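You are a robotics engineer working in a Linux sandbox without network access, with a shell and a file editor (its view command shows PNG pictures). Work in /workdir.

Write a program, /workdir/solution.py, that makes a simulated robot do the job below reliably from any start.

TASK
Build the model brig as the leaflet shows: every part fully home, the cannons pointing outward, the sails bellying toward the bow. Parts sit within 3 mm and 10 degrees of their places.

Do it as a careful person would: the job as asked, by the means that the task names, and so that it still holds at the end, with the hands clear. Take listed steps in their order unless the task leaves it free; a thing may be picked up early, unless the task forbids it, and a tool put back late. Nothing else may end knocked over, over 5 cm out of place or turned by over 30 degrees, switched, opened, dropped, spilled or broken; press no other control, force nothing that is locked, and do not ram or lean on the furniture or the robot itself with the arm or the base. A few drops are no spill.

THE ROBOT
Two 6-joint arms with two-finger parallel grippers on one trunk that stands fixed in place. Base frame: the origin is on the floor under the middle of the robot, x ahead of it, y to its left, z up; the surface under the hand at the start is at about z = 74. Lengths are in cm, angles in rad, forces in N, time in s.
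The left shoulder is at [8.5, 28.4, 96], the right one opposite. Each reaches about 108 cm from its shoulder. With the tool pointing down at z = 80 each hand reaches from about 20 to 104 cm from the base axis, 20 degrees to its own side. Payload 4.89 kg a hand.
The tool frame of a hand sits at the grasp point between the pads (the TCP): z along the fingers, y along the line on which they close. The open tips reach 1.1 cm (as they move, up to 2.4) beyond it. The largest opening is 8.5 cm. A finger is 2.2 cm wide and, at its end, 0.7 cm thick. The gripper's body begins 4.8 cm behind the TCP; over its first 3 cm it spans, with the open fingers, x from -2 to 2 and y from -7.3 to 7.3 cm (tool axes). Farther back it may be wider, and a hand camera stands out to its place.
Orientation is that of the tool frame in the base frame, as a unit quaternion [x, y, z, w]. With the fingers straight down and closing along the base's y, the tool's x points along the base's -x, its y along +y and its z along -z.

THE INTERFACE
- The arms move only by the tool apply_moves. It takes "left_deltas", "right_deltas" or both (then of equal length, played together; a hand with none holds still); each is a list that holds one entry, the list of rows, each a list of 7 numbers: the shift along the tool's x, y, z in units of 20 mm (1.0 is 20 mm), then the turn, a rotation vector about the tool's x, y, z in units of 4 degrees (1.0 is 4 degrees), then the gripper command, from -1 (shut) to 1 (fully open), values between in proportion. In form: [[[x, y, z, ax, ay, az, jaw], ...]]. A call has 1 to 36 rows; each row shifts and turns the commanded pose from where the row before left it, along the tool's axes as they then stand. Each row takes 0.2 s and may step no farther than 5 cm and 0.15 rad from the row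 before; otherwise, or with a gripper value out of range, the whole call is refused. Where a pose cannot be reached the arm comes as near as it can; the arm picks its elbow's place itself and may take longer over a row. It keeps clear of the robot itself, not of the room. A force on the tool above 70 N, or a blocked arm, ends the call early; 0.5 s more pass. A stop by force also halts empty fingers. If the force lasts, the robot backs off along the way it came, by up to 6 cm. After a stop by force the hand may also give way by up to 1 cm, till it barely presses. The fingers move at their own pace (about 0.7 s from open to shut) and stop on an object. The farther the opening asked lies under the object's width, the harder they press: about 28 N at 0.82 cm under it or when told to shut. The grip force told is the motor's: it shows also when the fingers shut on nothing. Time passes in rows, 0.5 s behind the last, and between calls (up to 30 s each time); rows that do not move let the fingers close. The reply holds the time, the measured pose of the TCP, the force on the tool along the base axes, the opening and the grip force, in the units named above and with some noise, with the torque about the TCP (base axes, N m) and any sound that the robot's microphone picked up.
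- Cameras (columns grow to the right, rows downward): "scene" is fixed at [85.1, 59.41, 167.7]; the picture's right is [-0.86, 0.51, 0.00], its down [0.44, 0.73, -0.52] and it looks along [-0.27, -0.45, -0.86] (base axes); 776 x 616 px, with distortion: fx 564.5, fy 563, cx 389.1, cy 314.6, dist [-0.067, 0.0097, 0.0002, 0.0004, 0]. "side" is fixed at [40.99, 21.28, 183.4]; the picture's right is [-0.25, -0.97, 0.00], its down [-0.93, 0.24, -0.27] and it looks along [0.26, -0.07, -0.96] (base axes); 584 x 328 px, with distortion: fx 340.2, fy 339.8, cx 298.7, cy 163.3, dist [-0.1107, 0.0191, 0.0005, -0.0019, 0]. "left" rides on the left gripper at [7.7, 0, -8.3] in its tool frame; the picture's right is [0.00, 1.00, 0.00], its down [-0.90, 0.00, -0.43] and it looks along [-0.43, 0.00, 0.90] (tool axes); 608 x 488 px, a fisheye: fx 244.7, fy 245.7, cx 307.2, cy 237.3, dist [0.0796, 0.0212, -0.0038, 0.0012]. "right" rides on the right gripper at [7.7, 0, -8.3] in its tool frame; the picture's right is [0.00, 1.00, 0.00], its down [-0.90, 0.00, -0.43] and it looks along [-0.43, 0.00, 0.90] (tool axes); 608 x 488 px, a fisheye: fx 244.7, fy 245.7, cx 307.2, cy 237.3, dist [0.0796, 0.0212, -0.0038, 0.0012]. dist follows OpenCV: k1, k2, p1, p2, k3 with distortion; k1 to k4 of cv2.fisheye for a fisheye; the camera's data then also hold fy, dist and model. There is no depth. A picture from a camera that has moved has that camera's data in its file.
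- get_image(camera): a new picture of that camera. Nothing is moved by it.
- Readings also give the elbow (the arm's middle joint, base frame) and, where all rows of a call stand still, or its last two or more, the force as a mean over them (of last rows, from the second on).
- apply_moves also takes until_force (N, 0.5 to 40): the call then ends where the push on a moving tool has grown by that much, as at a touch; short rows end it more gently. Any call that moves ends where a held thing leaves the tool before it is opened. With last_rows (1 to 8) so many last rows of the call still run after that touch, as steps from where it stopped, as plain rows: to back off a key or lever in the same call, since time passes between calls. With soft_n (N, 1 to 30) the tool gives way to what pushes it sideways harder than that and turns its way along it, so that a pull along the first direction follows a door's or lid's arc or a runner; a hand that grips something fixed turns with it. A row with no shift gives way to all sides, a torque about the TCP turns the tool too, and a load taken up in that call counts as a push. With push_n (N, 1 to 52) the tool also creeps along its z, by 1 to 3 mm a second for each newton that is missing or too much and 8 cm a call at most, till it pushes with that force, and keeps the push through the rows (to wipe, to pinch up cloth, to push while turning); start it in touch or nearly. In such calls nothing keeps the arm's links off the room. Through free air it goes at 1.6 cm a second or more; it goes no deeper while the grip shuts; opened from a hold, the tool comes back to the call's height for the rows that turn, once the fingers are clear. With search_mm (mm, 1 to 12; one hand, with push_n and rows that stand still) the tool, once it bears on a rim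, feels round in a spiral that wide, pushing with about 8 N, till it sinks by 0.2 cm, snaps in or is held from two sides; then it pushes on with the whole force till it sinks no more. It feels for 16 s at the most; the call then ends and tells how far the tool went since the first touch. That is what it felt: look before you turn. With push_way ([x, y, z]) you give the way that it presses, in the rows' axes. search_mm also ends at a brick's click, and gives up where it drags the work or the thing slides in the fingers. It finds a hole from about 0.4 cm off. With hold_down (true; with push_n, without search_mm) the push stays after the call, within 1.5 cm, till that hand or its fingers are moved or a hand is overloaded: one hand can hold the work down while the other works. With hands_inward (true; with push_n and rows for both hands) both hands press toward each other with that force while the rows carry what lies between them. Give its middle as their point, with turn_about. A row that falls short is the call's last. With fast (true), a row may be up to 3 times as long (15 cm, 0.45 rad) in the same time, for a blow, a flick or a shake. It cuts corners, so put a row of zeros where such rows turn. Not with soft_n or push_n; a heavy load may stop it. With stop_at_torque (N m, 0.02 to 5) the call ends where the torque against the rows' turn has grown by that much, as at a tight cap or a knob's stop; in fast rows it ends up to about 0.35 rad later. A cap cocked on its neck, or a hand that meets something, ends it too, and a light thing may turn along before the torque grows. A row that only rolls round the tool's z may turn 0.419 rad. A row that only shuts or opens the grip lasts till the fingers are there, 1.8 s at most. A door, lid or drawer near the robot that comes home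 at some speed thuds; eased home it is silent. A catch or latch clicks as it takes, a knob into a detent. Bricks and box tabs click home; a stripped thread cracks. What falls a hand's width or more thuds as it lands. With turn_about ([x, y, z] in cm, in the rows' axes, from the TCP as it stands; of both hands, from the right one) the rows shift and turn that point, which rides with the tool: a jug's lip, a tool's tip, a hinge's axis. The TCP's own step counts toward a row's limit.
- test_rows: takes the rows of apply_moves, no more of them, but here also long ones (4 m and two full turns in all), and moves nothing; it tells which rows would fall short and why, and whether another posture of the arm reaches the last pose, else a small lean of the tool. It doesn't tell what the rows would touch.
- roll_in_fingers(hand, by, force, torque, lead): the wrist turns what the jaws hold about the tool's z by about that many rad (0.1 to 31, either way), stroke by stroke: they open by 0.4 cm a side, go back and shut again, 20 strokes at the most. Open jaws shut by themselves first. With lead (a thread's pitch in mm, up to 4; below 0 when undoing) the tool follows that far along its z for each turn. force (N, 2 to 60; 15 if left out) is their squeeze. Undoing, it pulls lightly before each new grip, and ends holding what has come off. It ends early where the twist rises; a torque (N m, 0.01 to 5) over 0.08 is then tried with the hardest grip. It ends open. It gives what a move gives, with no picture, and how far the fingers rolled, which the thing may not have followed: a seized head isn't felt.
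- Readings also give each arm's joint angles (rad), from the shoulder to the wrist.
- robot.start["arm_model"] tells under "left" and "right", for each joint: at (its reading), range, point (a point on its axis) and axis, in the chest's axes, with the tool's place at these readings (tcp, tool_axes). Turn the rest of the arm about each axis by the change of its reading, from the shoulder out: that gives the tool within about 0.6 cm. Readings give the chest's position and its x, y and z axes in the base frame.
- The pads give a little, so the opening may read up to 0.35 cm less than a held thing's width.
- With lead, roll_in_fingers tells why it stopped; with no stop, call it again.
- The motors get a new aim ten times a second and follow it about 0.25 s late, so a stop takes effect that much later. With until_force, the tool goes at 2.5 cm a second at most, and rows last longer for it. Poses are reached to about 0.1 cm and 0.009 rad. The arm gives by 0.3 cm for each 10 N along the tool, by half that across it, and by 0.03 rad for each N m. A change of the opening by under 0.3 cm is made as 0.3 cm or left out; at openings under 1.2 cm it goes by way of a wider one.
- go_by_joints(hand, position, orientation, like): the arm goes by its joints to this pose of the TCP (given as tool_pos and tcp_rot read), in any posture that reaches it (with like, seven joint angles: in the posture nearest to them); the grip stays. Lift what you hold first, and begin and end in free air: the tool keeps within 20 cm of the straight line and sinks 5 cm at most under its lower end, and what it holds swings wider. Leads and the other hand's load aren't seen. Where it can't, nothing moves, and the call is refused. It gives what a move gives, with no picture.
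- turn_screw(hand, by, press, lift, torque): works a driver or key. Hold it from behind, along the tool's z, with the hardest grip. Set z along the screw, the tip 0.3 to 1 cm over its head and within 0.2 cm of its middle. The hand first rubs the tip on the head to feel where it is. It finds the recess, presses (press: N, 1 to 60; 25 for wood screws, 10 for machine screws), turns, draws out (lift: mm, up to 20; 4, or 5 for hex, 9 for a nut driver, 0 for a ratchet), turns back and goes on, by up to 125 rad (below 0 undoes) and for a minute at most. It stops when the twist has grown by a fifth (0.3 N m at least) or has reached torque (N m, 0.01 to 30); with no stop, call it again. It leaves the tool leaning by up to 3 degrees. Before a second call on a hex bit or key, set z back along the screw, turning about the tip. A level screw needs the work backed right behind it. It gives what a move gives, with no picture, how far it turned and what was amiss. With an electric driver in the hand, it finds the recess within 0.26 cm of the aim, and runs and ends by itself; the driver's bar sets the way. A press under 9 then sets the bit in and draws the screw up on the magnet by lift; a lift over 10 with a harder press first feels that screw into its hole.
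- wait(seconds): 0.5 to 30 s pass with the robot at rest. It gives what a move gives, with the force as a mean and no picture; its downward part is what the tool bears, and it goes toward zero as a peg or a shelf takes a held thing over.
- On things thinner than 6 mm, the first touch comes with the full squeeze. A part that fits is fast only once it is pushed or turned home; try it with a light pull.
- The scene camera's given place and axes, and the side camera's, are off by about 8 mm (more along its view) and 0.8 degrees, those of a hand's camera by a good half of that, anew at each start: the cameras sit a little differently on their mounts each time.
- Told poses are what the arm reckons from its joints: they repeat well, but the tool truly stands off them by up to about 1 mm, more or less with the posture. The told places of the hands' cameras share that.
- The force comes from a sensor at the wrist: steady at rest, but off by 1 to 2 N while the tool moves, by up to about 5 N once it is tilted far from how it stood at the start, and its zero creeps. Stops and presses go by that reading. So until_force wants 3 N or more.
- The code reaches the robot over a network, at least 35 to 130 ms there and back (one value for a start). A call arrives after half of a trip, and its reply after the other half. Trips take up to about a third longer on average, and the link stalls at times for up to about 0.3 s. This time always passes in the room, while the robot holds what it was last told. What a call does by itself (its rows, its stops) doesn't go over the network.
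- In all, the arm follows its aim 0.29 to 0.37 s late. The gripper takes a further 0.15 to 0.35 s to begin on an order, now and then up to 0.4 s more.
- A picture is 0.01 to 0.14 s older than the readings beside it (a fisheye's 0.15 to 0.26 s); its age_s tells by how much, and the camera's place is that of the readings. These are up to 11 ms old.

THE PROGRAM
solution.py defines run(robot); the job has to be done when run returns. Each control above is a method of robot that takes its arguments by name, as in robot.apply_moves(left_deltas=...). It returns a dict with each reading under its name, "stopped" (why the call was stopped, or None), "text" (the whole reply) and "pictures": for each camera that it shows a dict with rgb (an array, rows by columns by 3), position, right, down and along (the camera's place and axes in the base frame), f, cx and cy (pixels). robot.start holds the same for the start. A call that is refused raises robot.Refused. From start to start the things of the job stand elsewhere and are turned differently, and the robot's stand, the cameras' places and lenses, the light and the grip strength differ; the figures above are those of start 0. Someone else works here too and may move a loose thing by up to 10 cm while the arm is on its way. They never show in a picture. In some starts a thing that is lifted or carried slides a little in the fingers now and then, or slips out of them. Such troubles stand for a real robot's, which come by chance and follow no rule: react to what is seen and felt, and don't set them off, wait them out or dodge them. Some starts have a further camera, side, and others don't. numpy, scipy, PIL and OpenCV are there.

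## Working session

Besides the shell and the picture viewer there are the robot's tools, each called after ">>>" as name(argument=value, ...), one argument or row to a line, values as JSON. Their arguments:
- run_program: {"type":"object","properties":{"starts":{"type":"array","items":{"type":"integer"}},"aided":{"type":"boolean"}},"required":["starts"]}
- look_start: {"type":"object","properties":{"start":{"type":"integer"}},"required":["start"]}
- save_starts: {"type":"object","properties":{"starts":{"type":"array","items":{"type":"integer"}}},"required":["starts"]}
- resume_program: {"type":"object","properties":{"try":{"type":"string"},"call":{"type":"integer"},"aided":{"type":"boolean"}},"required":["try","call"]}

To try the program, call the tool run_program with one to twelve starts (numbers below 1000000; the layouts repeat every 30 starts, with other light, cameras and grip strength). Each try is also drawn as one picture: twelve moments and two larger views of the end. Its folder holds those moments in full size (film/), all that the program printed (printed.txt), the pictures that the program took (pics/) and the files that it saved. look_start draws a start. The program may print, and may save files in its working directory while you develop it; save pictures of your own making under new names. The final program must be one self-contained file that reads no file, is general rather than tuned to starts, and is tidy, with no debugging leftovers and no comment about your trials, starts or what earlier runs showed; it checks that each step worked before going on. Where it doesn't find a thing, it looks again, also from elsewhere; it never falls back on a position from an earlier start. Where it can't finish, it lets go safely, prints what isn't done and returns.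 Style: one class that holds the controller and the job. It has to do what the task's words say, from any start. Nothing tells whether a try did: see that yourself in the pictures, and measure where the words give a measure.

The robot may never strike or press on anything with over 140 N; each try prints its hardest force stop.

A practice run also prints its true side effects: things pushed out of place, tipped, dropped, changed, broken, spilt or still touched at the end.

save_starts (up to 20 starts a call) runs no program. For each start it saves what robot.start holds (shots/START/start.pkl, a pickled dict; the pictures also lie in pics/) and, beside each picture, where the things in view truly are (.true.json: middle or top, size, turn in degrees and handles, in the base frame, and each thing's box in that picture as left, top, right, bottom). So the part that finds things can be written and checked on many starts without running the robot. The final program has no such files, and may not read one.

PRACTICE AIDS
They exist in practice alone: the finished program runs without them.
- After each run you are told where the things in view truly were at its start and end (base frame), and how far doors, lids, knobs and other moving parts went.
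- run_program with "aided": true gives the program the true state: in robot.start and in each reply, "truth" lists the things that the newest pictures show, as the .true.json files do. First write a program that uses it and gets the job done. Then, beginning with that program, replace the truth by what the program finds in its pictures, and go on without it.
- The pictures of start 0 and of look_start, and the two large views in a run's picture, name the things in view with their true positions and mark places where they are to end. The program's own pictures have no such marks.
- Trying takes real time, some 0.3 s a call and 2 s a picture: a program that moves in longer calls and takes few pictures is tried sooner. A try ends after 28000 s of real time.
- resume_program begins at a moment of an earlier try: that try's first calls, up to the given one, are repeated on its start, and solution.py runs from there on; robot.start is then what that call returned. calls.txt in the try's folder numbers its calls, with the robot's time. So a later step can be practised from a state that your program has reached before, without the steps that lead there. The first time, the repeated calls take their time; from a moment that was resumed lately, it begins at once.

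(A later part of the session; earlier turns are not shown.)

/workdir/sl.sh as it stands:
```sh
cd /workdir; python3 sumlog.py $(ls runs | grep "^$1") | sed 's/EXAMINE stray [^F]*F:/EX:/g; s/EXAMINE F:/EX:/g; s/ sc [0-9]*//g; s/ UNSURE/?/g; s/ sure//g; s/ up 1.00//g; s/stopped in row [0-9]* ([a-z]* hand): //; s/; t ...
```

>>> run_program(
  starts=[1035,1036,1037,1038,1039,1040,1041,1042,1043,1044,1046,1047],
)

```text
start 1035: the program ran to its end; ended at 1036 s after 460 calls; force stops 0; side effects: none; picture: runs/032_start1035/film.png
truly, at the start (base frame, cm): ship cannon middle [60.4, 0.5, 76.1], turned 90.0 degrees; ship cannon middle [69.9, 46.0, 74.8], turned -114.0 degrees; ship cannon middle [66.4, 6.3, 76.1], turned 44.0 degrees; ship cannon middle [60.7, 4.4, 76.1], turned -81.0 degrees; deck house middle [57.3, -18.6, 76.7], turned -142.0 degrees; ship boat middle [61.4, -5.2, 76.0], turned -128.0 degrees; ship helm middle [55.0, -5.0, 76.8], turned -106.0 degrees; thick mast middle [81.0, -32.0, 80.9], turned -90.0 degrees; wide sail middle [78.0, 36.2, 78.9], turned -90.0 degrees; topmast middle [64.5, -28.2, 79.5], turned -144.0 degrees; narrow sail middle [62.0, 36.2, 79.1], turned -90.0 degrees; pennant middle [75.3, -43.7, 76.8], turned -4.0 degrees; thick mast middle [81.0, -39.0, 80.9], turned -90.0 degrees; wide sail middle [78.0, 28.7, 78.9], turned -90.0 degrees; topmast middle [68.2, -34.7, 79.5], turned -114.0 degrees; narrow sail middle [62.0, 28.7, 79.1], turned -90.0 degrees
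truly, at the end (base frame, cm): ship cannon middle [78.6, 4.7, 82.9], turned 91.0 degrees; ship cannon middle [71.3, -3.8, 82.9], turned -90.0 degrees; ship cannon middle [78.6, -3.8, 82.9], turned 90.0 degrees; ship cannon middle [71.1, 4.6, 82.9], turned -90.0 degrees; deck house middle [74.8, 13.5, 83.5], turned 90.0 degrees; ship boat middle [74.9, 0.4, 82.8], turned -90.0 degrees; ship helm middle [74.8, 18.6, 83.6], turned -90.0 degrees; thick mast middle [74.9, 8.5, 86.1], turned -90.0 degrees; wide sail middle [75.0, -9.2, 88.0], turned -90.0 degrees; topmast middle [74.9, 8.4, 95.6], turned -180.0 degrees; narrow sail middle [74.9, 7.5, 96.4], turned -90.0 degrees; pennant middle [75.0, -9.9, 101.0], turned -90.0 degrees; thick mast middle [75.0, -8.3, 86.1], turned -90.0 degrees; wide sail middle [74.9, 7.6, 88.0], turned -90.0 degrees; topmast middle [75.0, -8.4, 95.6], turned -90.0 degrees; narrow sail middle [75.0, -9.2, 96.4], turned -90.0 degrees
The brig is built.

start 1036: the program ran to its end; ended at 965 s after 450 calls; force stops 0; side effects: none; picture: runs/032_start1036/film.png
truly, at the start (base frame, cm): ship cannon middle [60.4, 14.6, 76.1], turned 152.0 degrees; ship cannon middle [62.2, 25.2, 76.1], turned -65.0 degrees; ship cannon middle [65.7, 15.0, 76.1], turned -88.0 degrees; ship cannon middle [68.9, 9.4, 76.1], turned -33.0 degrees; deck house middle [61.4, -1.5, 76.7], turned -105.0 degrees; ship boat middle [69.4, 2.0, 76.0], turned -90.0 degrees; ship helm middle [68.9, -16.8, 76.8], turned 150.0 degrees; thick mast middle [86.0, -27.0, 80.9], turned -90.0 degrees; wide sail middle [83.0, 41.2, 78.9], turned -90.0 degrees; topmast middle [91.7, -33.8, 79.5], turned -94.0 degrees; narrow sail middle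 [67.0, 41.2, 79.1], turned -90.0 degrees; pennant middle [73.8, -26.5, 76.8], turned 4.0 degrees; thick mast middle [86.0, -34.0, 80.9], turned -90.0 degrees; wide sail middle [83.0, 33.7, 78.9], turned -90.0 degrees; topmast middle [64.8, -34.9, 79.5], turned 135.0 degrees; narrow sail middle [67.0, 33.7, 79.1], turned -90.0 degrees
truly, at the end (base frame, cm): ship cannon middle [83.7, 9.6, 82.9], turned 90.0 degrees; ship cannon middle [76.3, 9.6, 82.9], turned -90.0 degrees; ship cannon middle [76.3, 1.0, 82.9], turned -89.0 degrees; ship cannon middle [83.7, 1.1, 82.9], turned 90.0 degrees; deck house middle [80.0, 18.3, 83.5], turned -90.0 degrees; ship boat middle [80.0, 5.3, 82.8], turned 90.0 degrees; ship helm middle [80.0, 23.4, 83.6], turned -90.0 degrees; thick mast middle [80.0, 13.3, 86.1], turned -90.0 degrees; wide sail middle [80.0, 12.4, 88.0], turned -90.0 degrees; topmast middle [80.0, 13.3, 95.6], turned -90.0 degrees; narrow sail middle [80.0, 12.4, 96.4], turned -90.0 degrees; pennant middle [80.1, -4.9, 101.0], turned -90.0 degrees; thick mast middle [80.0, -3.4, 86.1], turned -90.0 degrees; wide sail middle [80.0, -4.3, 88.0], turned -90.0 degrees; topmast middle [80.0, -3.5, 95.6], turned -180.0 degrees; narrow sail middle [80.0, -4.3, 96.4], turned -90.0 degrees
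The brig is built.

start 1037: the program ran to its end; ended at 1021 s after 466 calls; force stops 0; side effects: none; picture: runs/032_start1037/film.png
truly, at the start (base frame, cm): ship cannon middle [46.0, 7.4, 74.8], turned -172.0 degrees; ship cannon middle [50.7, 29.2, 76.1], turned 65.0 degrees; ship cannon middle [58.4, 26.3, 76.1], turned -87.0 degrees; ship cannon middle [58.7, 19.9, 76.1], turned 14.0 degrees; deck house middle [60.3, -0.4, 76.7], turned 3.0 degrees; ship boat middle [56.1, 8.3, 76.0], turned -106.0 degrees; ship helm middle [54.2, 1.3, 76.8], turned 66.0 degrees; thick mast middle [76.0, -17.0, 80.9], turned -90.0 degrees; wide sail middle [73.0, 51.2, 78.9], turned -90.0 degrees; topmast middle [55.0, -27.9, 79.5], turned -78.0 degrees; narrow sail middle [57.0, 51.2, 79.1], turned -90.0 degrees; pennant middle [60.9, -14.6, 76.8], turned 151.0 degrees; thick mast middle [76.0, -24.0, 80.9], turned -90.0 degrees; wide sail middle [73.0, 43.7, 78.9], turned -90.0 degrees; topmast middle [49.3, -17.4, 79.5], turned -178.0 degrees; narrow sail middle [57.0, 43.7, 79.1], turned -90.0 degrees
truly, at the end (base frame, cm): ship cannon middle [66.3, 19.5, 82.9], turned -90.0 degrees; ship cannon middle [73.7, 11.0, 82.9], turned 90.0 degrees; ship cannon middle [66.3, 11.0, 82.9], turned -90.0 degrees; ship cannon middle [73.7, 19.5, 82.9], turned 90.0 degrees; deck house middle [70.0, 28.3, 83.5], turned -90.0 degrees; ship boat middle [70.0, 15.2, 82.8], turned -90.0 degrees; ship helm middle [70.0, 33.4, 83.6], turned 91.0 degrees; thick mast middle [70.0, 23.3, 86.1], turned -90.0 degrees; wide sail middle [70.0, 22.4, 88.0], turned -90.0 degrees; topmast middle [70.0, 6.4, 95.6], turned 0.0 degrees; narrow sail middle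 [70.1, 22.4, 96.4], turned -90.0 degrees; pennant middle [70.0, 5.0, 101.0], turned -90.0 degrees; thick mast middle [70.0, 6.5, 86.1], turned -90.0 degrees; wide sail middle [70.0, 5.6, 88.0], turned -90.0 degrees; topmast middle [70.1, 23.2, 95.6], turned -90.0 degrees; narrow sail middle [70.0, 5.6, 96.4], turned -90.0 degrees
The brig is built.

start 1038: the program ran to its end; ended at 868 s after 400 calls; force stops 0; side effects: none; picture: runs/032_start1038/film.png
truly, at the start (base frame, cm): ship cannon middle [48.9, 8.5, 76.1], turned -23.0 degrees; ship cannon middle [59.0, 14.2, 76.1], turned -45.0 degrees; ship cannon middle [61.2, 7.1, 76.1], turned 90.0 degrees; ship cannon middle [55.7, 4.4, 76.1], turned -81.0 degrees; deck house middle [49.8, -6.4, 76.7], turned 78.0 degrees; ship boat middle [57.6, -1.5, 76.0], turned -87.0 degrees; ship helm middle [61.1, -11.1, 76.8], turned 138.0 degrees; thick mast middle [76.0, -32.0, 80.9], turned -90.0 degrees; wide sail middle [73.0, 36.2, 78.9], turned -90.0 degrees; topmast middle [69.1, -29.8, 79.5], turned -37.0 degrees; narrow sail middle [57.0, 36.2, 79.1], turned -90.0 degrees; pennant middle [58.6, -42.3, 76.8], turned -36.0 degrees; thick mast middle [76.0, -39.0, 80.9], turned -90.0 degrees; wide sail middle [73.0, 28.7, 78.9], turned -90.0 degrees; topmast middle [69.4, -38.1, 79.5], turned 115.0 degrees; narrow sail middle [57.0, 28.7, 79.1], turned -90.0 degrees
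truly, at the end (base frame, cm): ship cannon middle [73.6, -4.2, 82.9], turned 91.0 degrees; ship cannon middle [66.2, 4.3, 82.9], turned -90.0 degrees; ship cannon middle [73.6, 4.2, 82.9], turned 90.0 degrees; ship cannon middle [66.2, -4.2, 82.9], turned -91.0 degrees; deck house middle [69.8, 13.0, 83.5], turned 90.0 degrees; ship boat middle [69.9, 0.0, 82.8], turned -90.0 degrees; ship helm middle [69.8, 18.2, 83.6], turned 90.0 degrees; thick mast middle [69.9, 8.0, 86.1], turned -90.0 degrees; wide sail middle [69.8, 7.2, 88.0], turned -90.0 degrees; topmast middle [69.9, 8.0, 95.6], turned 0.0 degrees; narrow sail middle [69.9, 7.1, 96.4], turned -90.0 degrees; pennant middle [69.9, -10.3, 101.0], turned -90.0 degrees; thick mast middle [69.9, -8.7, 86.1], turned -90.0 degrees; wide sail middle [69.9, -9.6, 88.0], turned -90.0 degrees; topmast middle [69.9, -8.8, 95.6], turned 90.0 degrees; narrow sail middle [69.9, -9.7, 96.4], turned -90.0 degrees
The brig is built.

start 1039: the program ran to its end; ended at 811 s after 370 calls; force stops 0; side effects: none; picture: runs/032_start1039/film.png
truly, at the start (base frame, cm): ship cannon middle [42.8, 37.7, 76.1], turned -162.0 degrees; ship cannon middle [53.9, -6.0, 76.1], turned 179.0 degrees; ship cannon middle [51.0, 18.1, 76.1], turned -76.0 degrees; ship cannon middle [53.8, 13.7, 76.1], turned 59.0 degrees; deck house middle [47.6, -2.9, 76.7], turned -153.0 degrees; ship boat middle [51.5, 6.5, 76.0], turned -84.0 degrees; ship helm middle [45.0, -10.8, 76.8], turned -135.0 degrees; thick mast middle [71.0, -22.0, 80.9], turned -90.0 degrees; wide sail middle [68.0, 46.2, 78.9], turned -90.0 degrees; topmast middle [64.7, -19.0, 79.5], turned 163.0 degrees; narrow sail middle [52.0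, 46.2, 79.1], turned -90.0 degrees; pennant middle [57.7, -23.0, 76.8], turned 117.0 degrees; thick mast middle [71.0, -29.0, 80.9], turned -90.0 degrees; wide sail middle [68.0, 38.7, 78.9], turned -90.0 degrees; topmast middle [59.2, -31.8, 79.5], turned 57.0 degrees; narrow sail middle [52.0, 38.7, 79.1], turned -90.0 degrees
truly, at the end (base frame, cm): ship cannon middle [68.7, 14.5, 82.9], turned 90.0 degrees; ship cannon middle [61.3, 14.5, 82.9], turned -90.0 degrees; ship cannon middle [61.3, 6.0, 82.9], turned -90.0 degrees; ship cannon middle [68.7, 6.0, 82.9], turned 90.0 degrees; deck house middle [65.0, 23.3, 83.5], turned 90.0 degrees; ship boat middle [65.0, 10.2, 82.8], turned -90.0 degrees; ship helm middle [65.0, 28.4, 83.6], turned -90.0 degrees; thick mast middle [65.0, 18.3, 86.1], turned -90.0 degrees; wide sail middle [65.0, 17.4, 88.0], turned -90.0 degrees; topmast middle [65.0, 18.2, 95.5], turned 180.0 degrees; narrow sail middle [65.0, 17.4, 96.4], turned -90.0 degrees; pennant middle [65.0, 16.8, 101.0], turned -90.0 degrees; thick mast middle [65.0, 1.5, 86.1], turned -90.0 degrees; wide sail middle [65.1, 0.6, 88.0], turned -90.0 degrees; topmast middle [65.1, 1.4, 95.6], turned 90.0 degrees; narrow sail middle [65.1, 0.6, 96.4], turned -90.0 degrees
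The brig is built.

start 1040: the program ran to its end; ended at 980 s after 458 calls; force stops 0; side effects: none; picture: runs/032_start1040/film.png
truly, at the start (base frame, cm): ship cannon middle [51.6, 57.1, 76.1], turned 45.0 degrees; ship cannon middle [43.6, 44.1, 76.1], turned -3.0 degrees; ship cannon middle [56.1, 22.5, 76.1], turned -93.0 degrees; ship cannon middle [51.0, 17.9, 76.1], turned -134.0 degrees; deck house middle [45.2, 8.7, 76.7], turned 69.0 degrees; ship boat middle [54.7, 10.0, 76.0], turned 147.0 degrees; ship helm middle [45.3, -5.5, 76.8], turned -113.0 degrees; thick mast middle [71.0, -17.0, 80.9], turned -90.0 degrees; wide sail middle [68.0, 51.2, 78.9], turned -90.0 degrees; topmast middle [66.2, -16.3, 79.5], turned 37.0 degrees; narrow sail middle [52.0, 51.2, 79.1], turned -90.0 degrees; pennant middle [44.6, -23.4, 76.8], turned 179.0 degrees; thick mast middle [71.0, -24.0, 80.9], turned -90.0 degrees; wide sail middle [68.0, 43.7, 78.9], turned -90.0 degrees; topmast middle [83.7, -9.3, 75.0], turned 94.0 degrees; narrow sail middle [52.0, 43.7, 79.1], turned -90.0 degrees
truly, at the end (base frame, cm): ship cannon middle [61.3, 19.5, 82.9], turned -89.0 degrees; ship cannon middle [68.7, 11.0, 82.9], turned 91.0 degrees; ship cannon middle [61.3, 11.0, 82.9], turned -90.0 degrees; ship cannon middle [68.7, 19.5, 82.9], turned 90.0 degrees; deck house middle [65.0, 28.3, 83.5], turned 90.0 degrees; ship boat middle [65.0, 15.3, 82.8], turned -90.0 degrees; ship helm middle [65.0, 33.4, 83.6], turned -90.0 degrees; thick mast middle [65.0, 23.3, 86.1], turned -90.0 degrees; wide sail middle [65.0, 22.4, 88.0], turned -90.0 degrees; topmast middle [65.0, 6.4, 95.5], turned 0.0 degrees; narrow sail middle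 [65.1, 22.4, 96.4], turned -90.0 degrees; pennant middle [65.1, 5.1, 101.0], turned -90.0 degrees; thick mast middle [65.0, 6.5, 86.1], turned -90.0 degrees; wide sail middle [65.0, 5.6, 88.0], turned -90.0 degrees; topmast middle [65.0, 23.2, 95.6], turned 0.0 degrees; narrow sail middle [65.1, 5.6, 96.4], turned -90.0 degrees
The brig is built.

start 1041: the program ran to its end; ended at 878 s after 428 calls; force stops 0; side effects: none; picture: runs/032_start1041/film.png
truly, at the start (base frame, cm): ship cannon middle [44.1, 27.1, 76.1], turned -177.0 degrees; ship cannon middle [61.5, 59.1, 75.3], turned -3.0 degrees; ship cannon middle [50.7, 25.0, 76.1], turned -88.0 degrees; ship cannon middle [50.9, 20.6, 76.1], turned 60.0 degrees; deck house middle [44.0, 3.0, 76.7], turned -67.0 degrees; ship boat middle [51.5, 11.5, 76.0], turned -84.0 degrees; ship helm middle [54.6, 1.9, 76.8], turned 135.0 degrees; thick mast middle [71.0, -17.0, 80.9], turned -90.0 degrees; wide sail middle [68.0, 51.2, 78.9], turned -90.0 degrees; topmast middle [53.8, -26.3, 79.5], turned -62.0 degrees; narrow sail middle [52.0, 51.2, 79.1], turned -90.0 degrees; pennant middle [52.1, -12.2, 76.8], turned -127.0 degrees; thick mast middle [71.0, -24.0, 80.9], turned -90.0 degrees; wide sail middle [68.0, 43.7, 78.9], turned -90.0 degrees; topmast middle [44.9, -20.3, 79.5], turned 120.0 degrees; narrow sail middle [52.0, 43.7, 79.1], turned -90.0 degrees
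truly, at the end (base frame, cm): ship cannon middle [68.7, 19.5, 82.9], turned 89.0 degrees; ship cannon middle [61.4, 19.5, 82.9], turned -90.0 degrees; ship cannon middle [61.3, 11.0, 82.9], turned -90.0 degrees; ship cannon middle [68.7, 11.0, 82.9], turned 90.0 degrees; deck house middle [65.1, 28.3, 83.5], turned 90.0 degrees; ship boat middle [65.1, 15.2, 82.8], turned -90.0 degrees; ship helm middle [65.0, 33.4, 83.6], turned -90.0 degrees; thick mast middle [65.0, 23.3, 86.1], turned -90.0 degrees; wide sail middle [65.1, 22.4, 88.0], turned -90.0 degrees; topmast middle [65.1, 6.4, 95.6], turned -90.0 degrees; narrow sail middle [65.1, 22.3, 96.4], turned -90.0 degrees; pennant middle [65.1, 5.0, 101.0], turned -90.0 degrees; thick mast middle [65.0, 6.5, 86.1], turned -90.0 degrees; wide sail middle [65.1, 5.6, 88.0], turned -90.0 degrees; topmast middle [65.1, 23.2, 95.6], turned 90.0 degrees; narrow sail middle [65.1, 5.5, 96.4], turned -90.0 degrees
The brig is built.

start 1042: the program ran to its end; ended at 870 s after 408 calls; force stops 0; side effects: none; picture: runs/032_start1042/film.png
truly, at the start (base frame, cm): ship cannon middle [64.5, 19.3, 76.1], turned -52.0 degrees; ship cannon middle [60.7, 4.6, 76.1], turned -140.0 degrees; ship cannon middle [70.6, 12.1, 76.1], turned 10.0 degrees; ship cannon middle [64.7, 13.4, 76.1], turned -15.0 degrees; deck house middle [59.7, -9.1, 76.7], turned 14.0 degrees; ship boat middle [66.5, 1.5, 76.0], turned -84.0 degrees; ship helm middle [66.5, -8.7, 76.8], turned 130.0 degrees; thick mast middle [86.0, -27.0, 80.9], turned -90.0 degrees; wide sail middle [83.0, 41.2, 78.9], turned -90.0 degrees; topmast middle [67.3, -33.0, 79.5], turned -14.0 degrees; narrow sail middle [67.0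, 41.2, 79.1], turned -90.0 degrees; pennant middle [73.1, -37.2, 76.8], turned -92.0 degrees; thick mast middle [86.0, -34.0, 80.9], turned -90.0 degrees; wide sail middle [83.0, 33.7, 78.9], turned -90.0 degrees; topmast middle [59.1, -26.6, 79.5], turned -83.0 degrees; narrow sail middle [67.0, 33.7, 79.1], turned -90.0 degrees
truly, at the end (base frame, cm): ship cannon middle [76.3, 1.0, 82.9], turned -89.0 degrees; ship cannon middle [76.3, 9.5, 82.9], turned -90.0 degrees; ship cannon middle [83.7, 1.0, 82.9], turned 90.0 degrees; ship cannon middle [83.7, 9.5, 82.9], turned 91.0 degrees; deck house middle [80.0, 18.3, 83.5], turned -90.0 degrees; ship boat middle [80.0, 5.2, 82.8], turned -90.0 degrees; ship helm middle [80.0, 23.4, 83.6], turned 90.0 degrees; thick mast middle [80.0, 13.3, 86.1], turned -90.0 degrees; wide sail middle [80.0, -4.4, 88.0], turned -88.0 degrees; topmast middle [80.0, -3.6, 95.5], turned 1.0 degrees; narrow sail middle [80.0, -4.4, 96.4], turned -89.0 degrees; pennant middle [80.1, -5.0, 101.0], turned -90.0 degrees; thick mast middle [80.0, -3.5, 86.1], turned -89.0 degrees; wide sail middle [80.0, 12.4, 88.0], turned -90.0 degrees; topmast middle [80.1, 13.3, 95.5], turned 0.0 degrees; narrow sail middle [80.1, 12.4, 96.4], turned -90.0 degrees
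The brig is built.

start 1043: the program ran to its end; ended at 970 s after 456 calls; force stops 0; side effects: none; picture: runs/032_start1043/film.png
truly, at the start (base frame, cm): ship cannon middle [43.3, 10.4, 76.1], turned -64.0 degrees; ship cannon middle [42.6, 17.0, 76.1], turned -52.0 degrees; ship cannon middle [51.4, 4.5, 76.1], turned 120.0 degrees; ship cannon middle [50.7, -0.6, 76.1], turned -81.0 degrees; deck house middle [47.1, -17.5, 76.7], turned -7.0 degrees; ship boat middle [53.7, -8.1, 76.0], turned 89.0 degrees; ship helm middle [59.6, -52.7, 74.9], turned 135.0 degrees; thick mast middle [71.0, -37.0, 80.9], turned -90.0 degrees; wide sail middle [68.0, 31.2, 78.9], turned -90.0 degrees; topmast middle [59.7, -45.2, 79.5], turned 14.0 degrees; narrow sail middle [52.0, 31.2, 79.1], turned -90.0 degrees; pennant middle [48.6, -43.8, 76.8], turned -47.0 degrees; thick mast middle [71.0, -44.0, 80.9], turned -90.0 degrees; wide sail middle [68.0, 23.7, 78.9], turned -90.0 degrees; topmast middle [76.3, -32.2, 79.5], turned -5.0 degrees; narrow sail middle [52.0, 23.7, 79.1], turned -90.0 degrees
truly, at the end (base frame, cm): ship cannon middle [68.7, -0.4, 82.9], turned 90.0 degrees; ship cannon middle [61.3, -0.5, 82.9], turned -90.0 degrees; ship cannon middle [68.7, -8.9, 82.9], turned 90.0 degrees; ship cannon middle [61.3, -8.9, 82.9], turned -90.0 degrees; deck house middle [65.0, 8.3, 83.5], turned 90.0 degrees; ship boat middle [65.0, -4.7, 82.8], turned 90.0 degrees; ship helm middle [65.0, 13.4, 83.6], turned 90.0 degrees; thick mast middle [65.0, -13.5, 86.1], turned -90.0 degrees; wide sail middle [65.0, -14.3, 88.0], turned -90.0 degrees; topmast middle [65.1, -13.5, 95.5], turned 0.0 degrees; narrow sail middle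 [65.1, 2.4, 96.4], turned -90.0 degrees; pennant middle [65.1, -14.9, 101.0], turned -90.0 degrees; thick mast middle [65.0, 3.3, 86.1], turned -90.0 degrees; wide sail middle [65.1, 2.5, 88.0], turned -90.0 degrees; topmast middle [65.0, 3.3, 95.6], turned 0.0 degrees; narrow sail middle [65.1, -14.4, 96.4], turned -90.0 degrees
The brig is built.

start 1044: the program ran to its end; ended at 911 s after 445 calls; force stops 0; side effects: none; picture: runs/032_start1044/film.png
truly, at the start (base frame, cm): ship cannon middle [76.0, 49.7, 75.3], turned -68.0 degrees; ship cannon middle [55.5, -9.7, 76.1], turned 40.0 degrees; ship cannon middle [55.4, 1.4, 76.1], turned 8.0 degrees; ship cannon middle [55.7, 13.8, 76.1], turned -44.0 degrees; deck house middle [43.8, -15.6, 76.7], turned 94.0 degrees; ship boat middle [51.5, 1.5, 76.0], turned -84.0 degrees; ship helm middle [50.5, -8.9, 76.8], turned 3.0 degrees; thick mast middle [71.0, -27.0, 80.9], turned -90.0 degrees; wide sail middle [68.0, 41.2, 78.9], turned -90.0 degrees; topmast middle [54.7, -21.6, 79.5], turned 139.0 degrees; narrow sail middle [52.0, 41.2, 79.1], turned -90.0 degrees; pennant middle [48.8, -26.0, 76.8], turned -17.0 degrees; thick mast middle [71.0, -34.0, 80.9], turned -90.0 degrees; wide sail middle [68.0, 33.7, 78.9], turned -90.0 degrees; topmast middle [45.3, -32.4, 79.5], turned -128.0 degrees; narrow sail middle [52.0, 33.7, 79.1], turned -90.0 degrees
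truly, at the end (base frame, cm): ship cannon middle [61.3, 1.0, 82.9], turned -90.0 degrees; ship cannon middle [68.6, 9.5, 82.9], turned 91.0 degrees; ship cannon middle [68.7, 1.0, 82.9], turned 90.0 degrees; ship cannon middle [61.2, 9.5, 82.9], turned -91.0 degrees; deck house middle [64.9, 18.3, 83.5], turned 91.0 degrees; ship boat middle [64.9, 5.3, 82.8], turned -90.0 degrees; ship helm middle [64.9, 23.4, 83.6], turned 91.0 degrees; thick mast middle [64.9, 13.3, 86.1], turned -90.0 degrees; wide sail middle [64.9, 12.4, 88.0], turned -90.0 degrees; topmast middle [64.9, 13.2, 95.6], turned -180.0 degrees; narrow sail middle [64.9, 12.4, 96.4], turned -90.0 degrees; thick mast middle [65.0, -3.5, 86.1], turned -90.0 degrees; wide sail middle [65.0, -4.4, 88.0], turned -90.0 degrees; topmast middle [65.0, -3.6, 95.6], turned -90.0 degrees; narrow sail middle [65.0, -4.4, 96.4], turned -90.0 degrees; pennant middle [64.9, 11.8, 101.0], turned -89.0 degrees
The brig is built.

start 1046: the program ran to its end; ended at 879 s after 407 calls; force stops 0; side effects: none; picture: runs/032_start1046/film.png
truly, at the start (base frame, cm): ship cannon middle [64.6, 44.4, 75.3], turned -48.0 degrees; ship cannon middle [58.5, 20.3, 76.1], turned 15.0 degrees; ship cannon middle [58.5, 9.9, 76.1], turned 75.0 degrees; ship cannon middle [54.9, 3.7, 76.1], turned -4.0 degrees; deck house middle [52.5, -19.2, 76.7], turned -57.0 degrees; ship boat middle [55.6, -4.7, 76.0], turned -103.0 degrees; ship helm middle [67.0, -44.1, 76.8], turned 92.0 degrees; thick mast middle [76.0, -32.0, 80.9], turned -90.0 degrees; wide sail middle [73.0, 36.2, 78.9], turned -90.0 degrees; topmast middle [81.5, -36.2, 79.5], turned -69.0 degrees; narrow sail middle [57.0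, 36.2, 79.1], turned -90.0 degrees; pennant middle [59.7, -30.9, 76.8], turned -118.0 degrees; thick mast middle [76.0, -39.0, 80.9], turned -90.0 degrees; wide sail middle [73.0, 28.7, 78.9], turned -90.0 degrees; topmast middle [80.6, -30.0, 79.5], turned 117.0 degrees; narrow sail middle [57.0, 28.7, 79.1], turned -90.0 degrees
truly, at the end (base frame, cm): ship cannon middle [73.7, -4.0, 82.9], turned 90.0 degrees; ship cannon middle [66.3, 4.5, 82.9], turned -90.0 degrees; ship cannon middle [73.7, 4.5, 82.9], turned 90.0 degrees; ship cannon middle [66.3, -3.9, 82.9], turned -90.0 degrees; deck house middle [70.0, 13.3, 83.5], turned -90.0 degrees; ship boat middle [70.0, 0.3, 82.8], turned -90.0 degrees; ship helm middle [70.0, 18.4, 83.6], turned 90.0 degrees; thick mast middle [70.0, -8.5, 86.1], turned -90.0 degrees; wide sail middle [70.0, -9.4, 88.0], turned -90.0 degrees; topmast middle [70.1, -8.6, 95.6], turned -90.0 degrees; narrow sail middle [70.0, 7.4, 96.4], turned -90.0 degrees; pennant middle [70.0, 6.8, 101.0], turned -90.0 degrees; thick mast middle [70.0, 8.3, 86.1], turned -90.0 degrees; wide sail middle [70.0, 7.5, 88.0], turned -90.0 degrees; topmast middle [70.0, 8.3, 95.6], turned 90.0 degrees; narrow sail middle [70.1, -9.4, 96.4], turned -90.0 degrees
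The brig is built.

start 1047: the program ran to its end; ended at 821 s after 402 calls; force stops 0; side effects: none; picture: runs/032_start1047/film.png
truly, at the start (base frame, cm): ship cannon middle [65.6, 38.9, 76.1], turned 124.0 degrees; ship cannon middle [55.1, 22.2, 76.1], turned 171.0 degrees; ship cannon middle [66.9, 13.9, 76.1], turned -6.0 degrees; ship cannon middle [61.9, 18.0, 76.1], turned -63.0 degrees; deck house middle [64.8, -1.5, 76.7], turned -165.0 degrees; ship boat middle [64.8, 25.1, 76.0], turned 114.0 degrees; ship helm middle [56.6, -4.5, 76.8], turned -119.0 degrees; thick mast middle [81.0, -17.0, 80.9], turned -90.0 degrees; wide sail middle [78.0, 51.2, 78.9], turned -90.0 degrees; topmast middle [63.1, -11.1, 79.5], turned -94.0 degrees; narrow sail middle [62.0, 51.2, 79.1], turned -90.0 degrees; pennant middle [55.0, -25.8, 76.8], turned 82.0 degrees; thick mast middle [81.0, -24.0, 80.9], turned -90.0 degrees; wide sail middle [78.0, 43.7, 78.9], turned -90.0 degrees; topmast middle [55.2, -19.6, 79.5], turned 77.0 degrees; narrow sail middle [62.0, 43.7, 79.1], turned -90.0 degrees
truly, at the end (base frame, cm): ship cannon middle [78.7, 19.5, 82.9], turned 90.0 degrees; ship cannon middle [71.3, 19.5, 82.9], turned -90.0 degrees; ship cannon middle [78.7, 11.0, 82.9], turned 90.0 degrees; ship cannon middle [71.3, 11.0, 82.9], turned -90.0 degrees; deck house middle [75.0, 28.3, 83.5], turned 90.0 degrees; ship boat middle [75.0, 15.3, 82.8], turned 90.0 degrees; ship helm middle [75.0, 33.4, 83.6], turned -90.0 degrees; thick mast middle [75.0, 23.3, 86.1], turned -90.0 degrees; wide sail middle [75.0, 22.4, 88.0], turned -90.0 degrees; topmast middle [75.0, 23.2, 95.6], turned -90.0 degrees; narrow sail middle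 [75.1, 22.4, 96.4], turned -90.0 degrees; pennant middle [75.0, 5.0, 101.0], turned -90.0 degrees; thick mast middle [75.0, 6.5, 86.1], turned -90.0 degrees; wide sail middle [75.0, 5.6, 88.0], turned -90.0 degrees; topmast middle [75.0, 6.4, 95.6], turned 90.0 degrees; narrow sail middle [75.1, 5.5, 96.4], turned -90.0 degrees
The brig is built.
```

```bash
cd /workdir && bash sl.sh 032 | grep "^##\|FAIL\|STOP\|GONE\|NO ROUTE\|PUSH" | head -80; cat final.sh
```

```text
## 032_start1035
t803 pennant S r c1.2 w1.4: A0.57 L0.47[0 2 0][-0.28 -0.05 0.45] turn [-0.14 0.75 0.36] S0.63 t0.77 s0.74 L0.54 p15:0.75 L0.63 S0.62 t0.76 s0.71 L0.45 p15:0.75 L0.59 S0.57 t0.76 s0.71 L0.49 p15:0.74 L0.55 S0.63 t0.76 s0.71 L0.49 p15:0.72 SET_DOWN L0.56 FAILED pennant EX:pennant [84.95 -39.08 74.8] sh 0.59?
## 032_start1036
## 032_start1037
t701 topmast S r c0.2 w0.6: A0.55 STOP[330]the held thing left the tool; the commanded pose  SOUND heard thud SET_DOWN RESCAN stray 35/0.56 35/0.56 F:topmast [56.87 -27.93 74.77] sh 0.56? FAILED topmast EX:topmast [56.9 -27.93 74.8] sh 0.59?
## 032_start1038
t96 cannon S r c0.6 w1.6: A0.54 FAILED cannon EX:cannon [54.2 9.08 74.81] sh 0.66
## 032_start1039
## 032_start1040
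t160 cannon S l c0.6 w1.6: A0.64 FAILED cannon EX:cannon [46.74 25.04 74.82] sh 0.60
## 032_start1041
t598 topmast S l c0.1 w0.6: A0.56 SET_DOWN STOP[303]the held thing left the tool RESCAN F:topmast [50.74 -19.29 74.77] sh 0.56 FAILED topmast
## 032_start1042
## 032_start1043
## 032_start1044
## 032_start1046
## 032_start1047
#!/bin/bash
cd /workdir
{ cat src/[a-y]_*.py | grep -v 'self\.note('; printf '\n\ndef run(robot):\n    BrigBuilder(robot).build()\n'; } > solution.py
python3 -m py_compile solution.py; awk 'length>120{print FILENAME": "FNR": "length}' solution.py; wc solution.py
```

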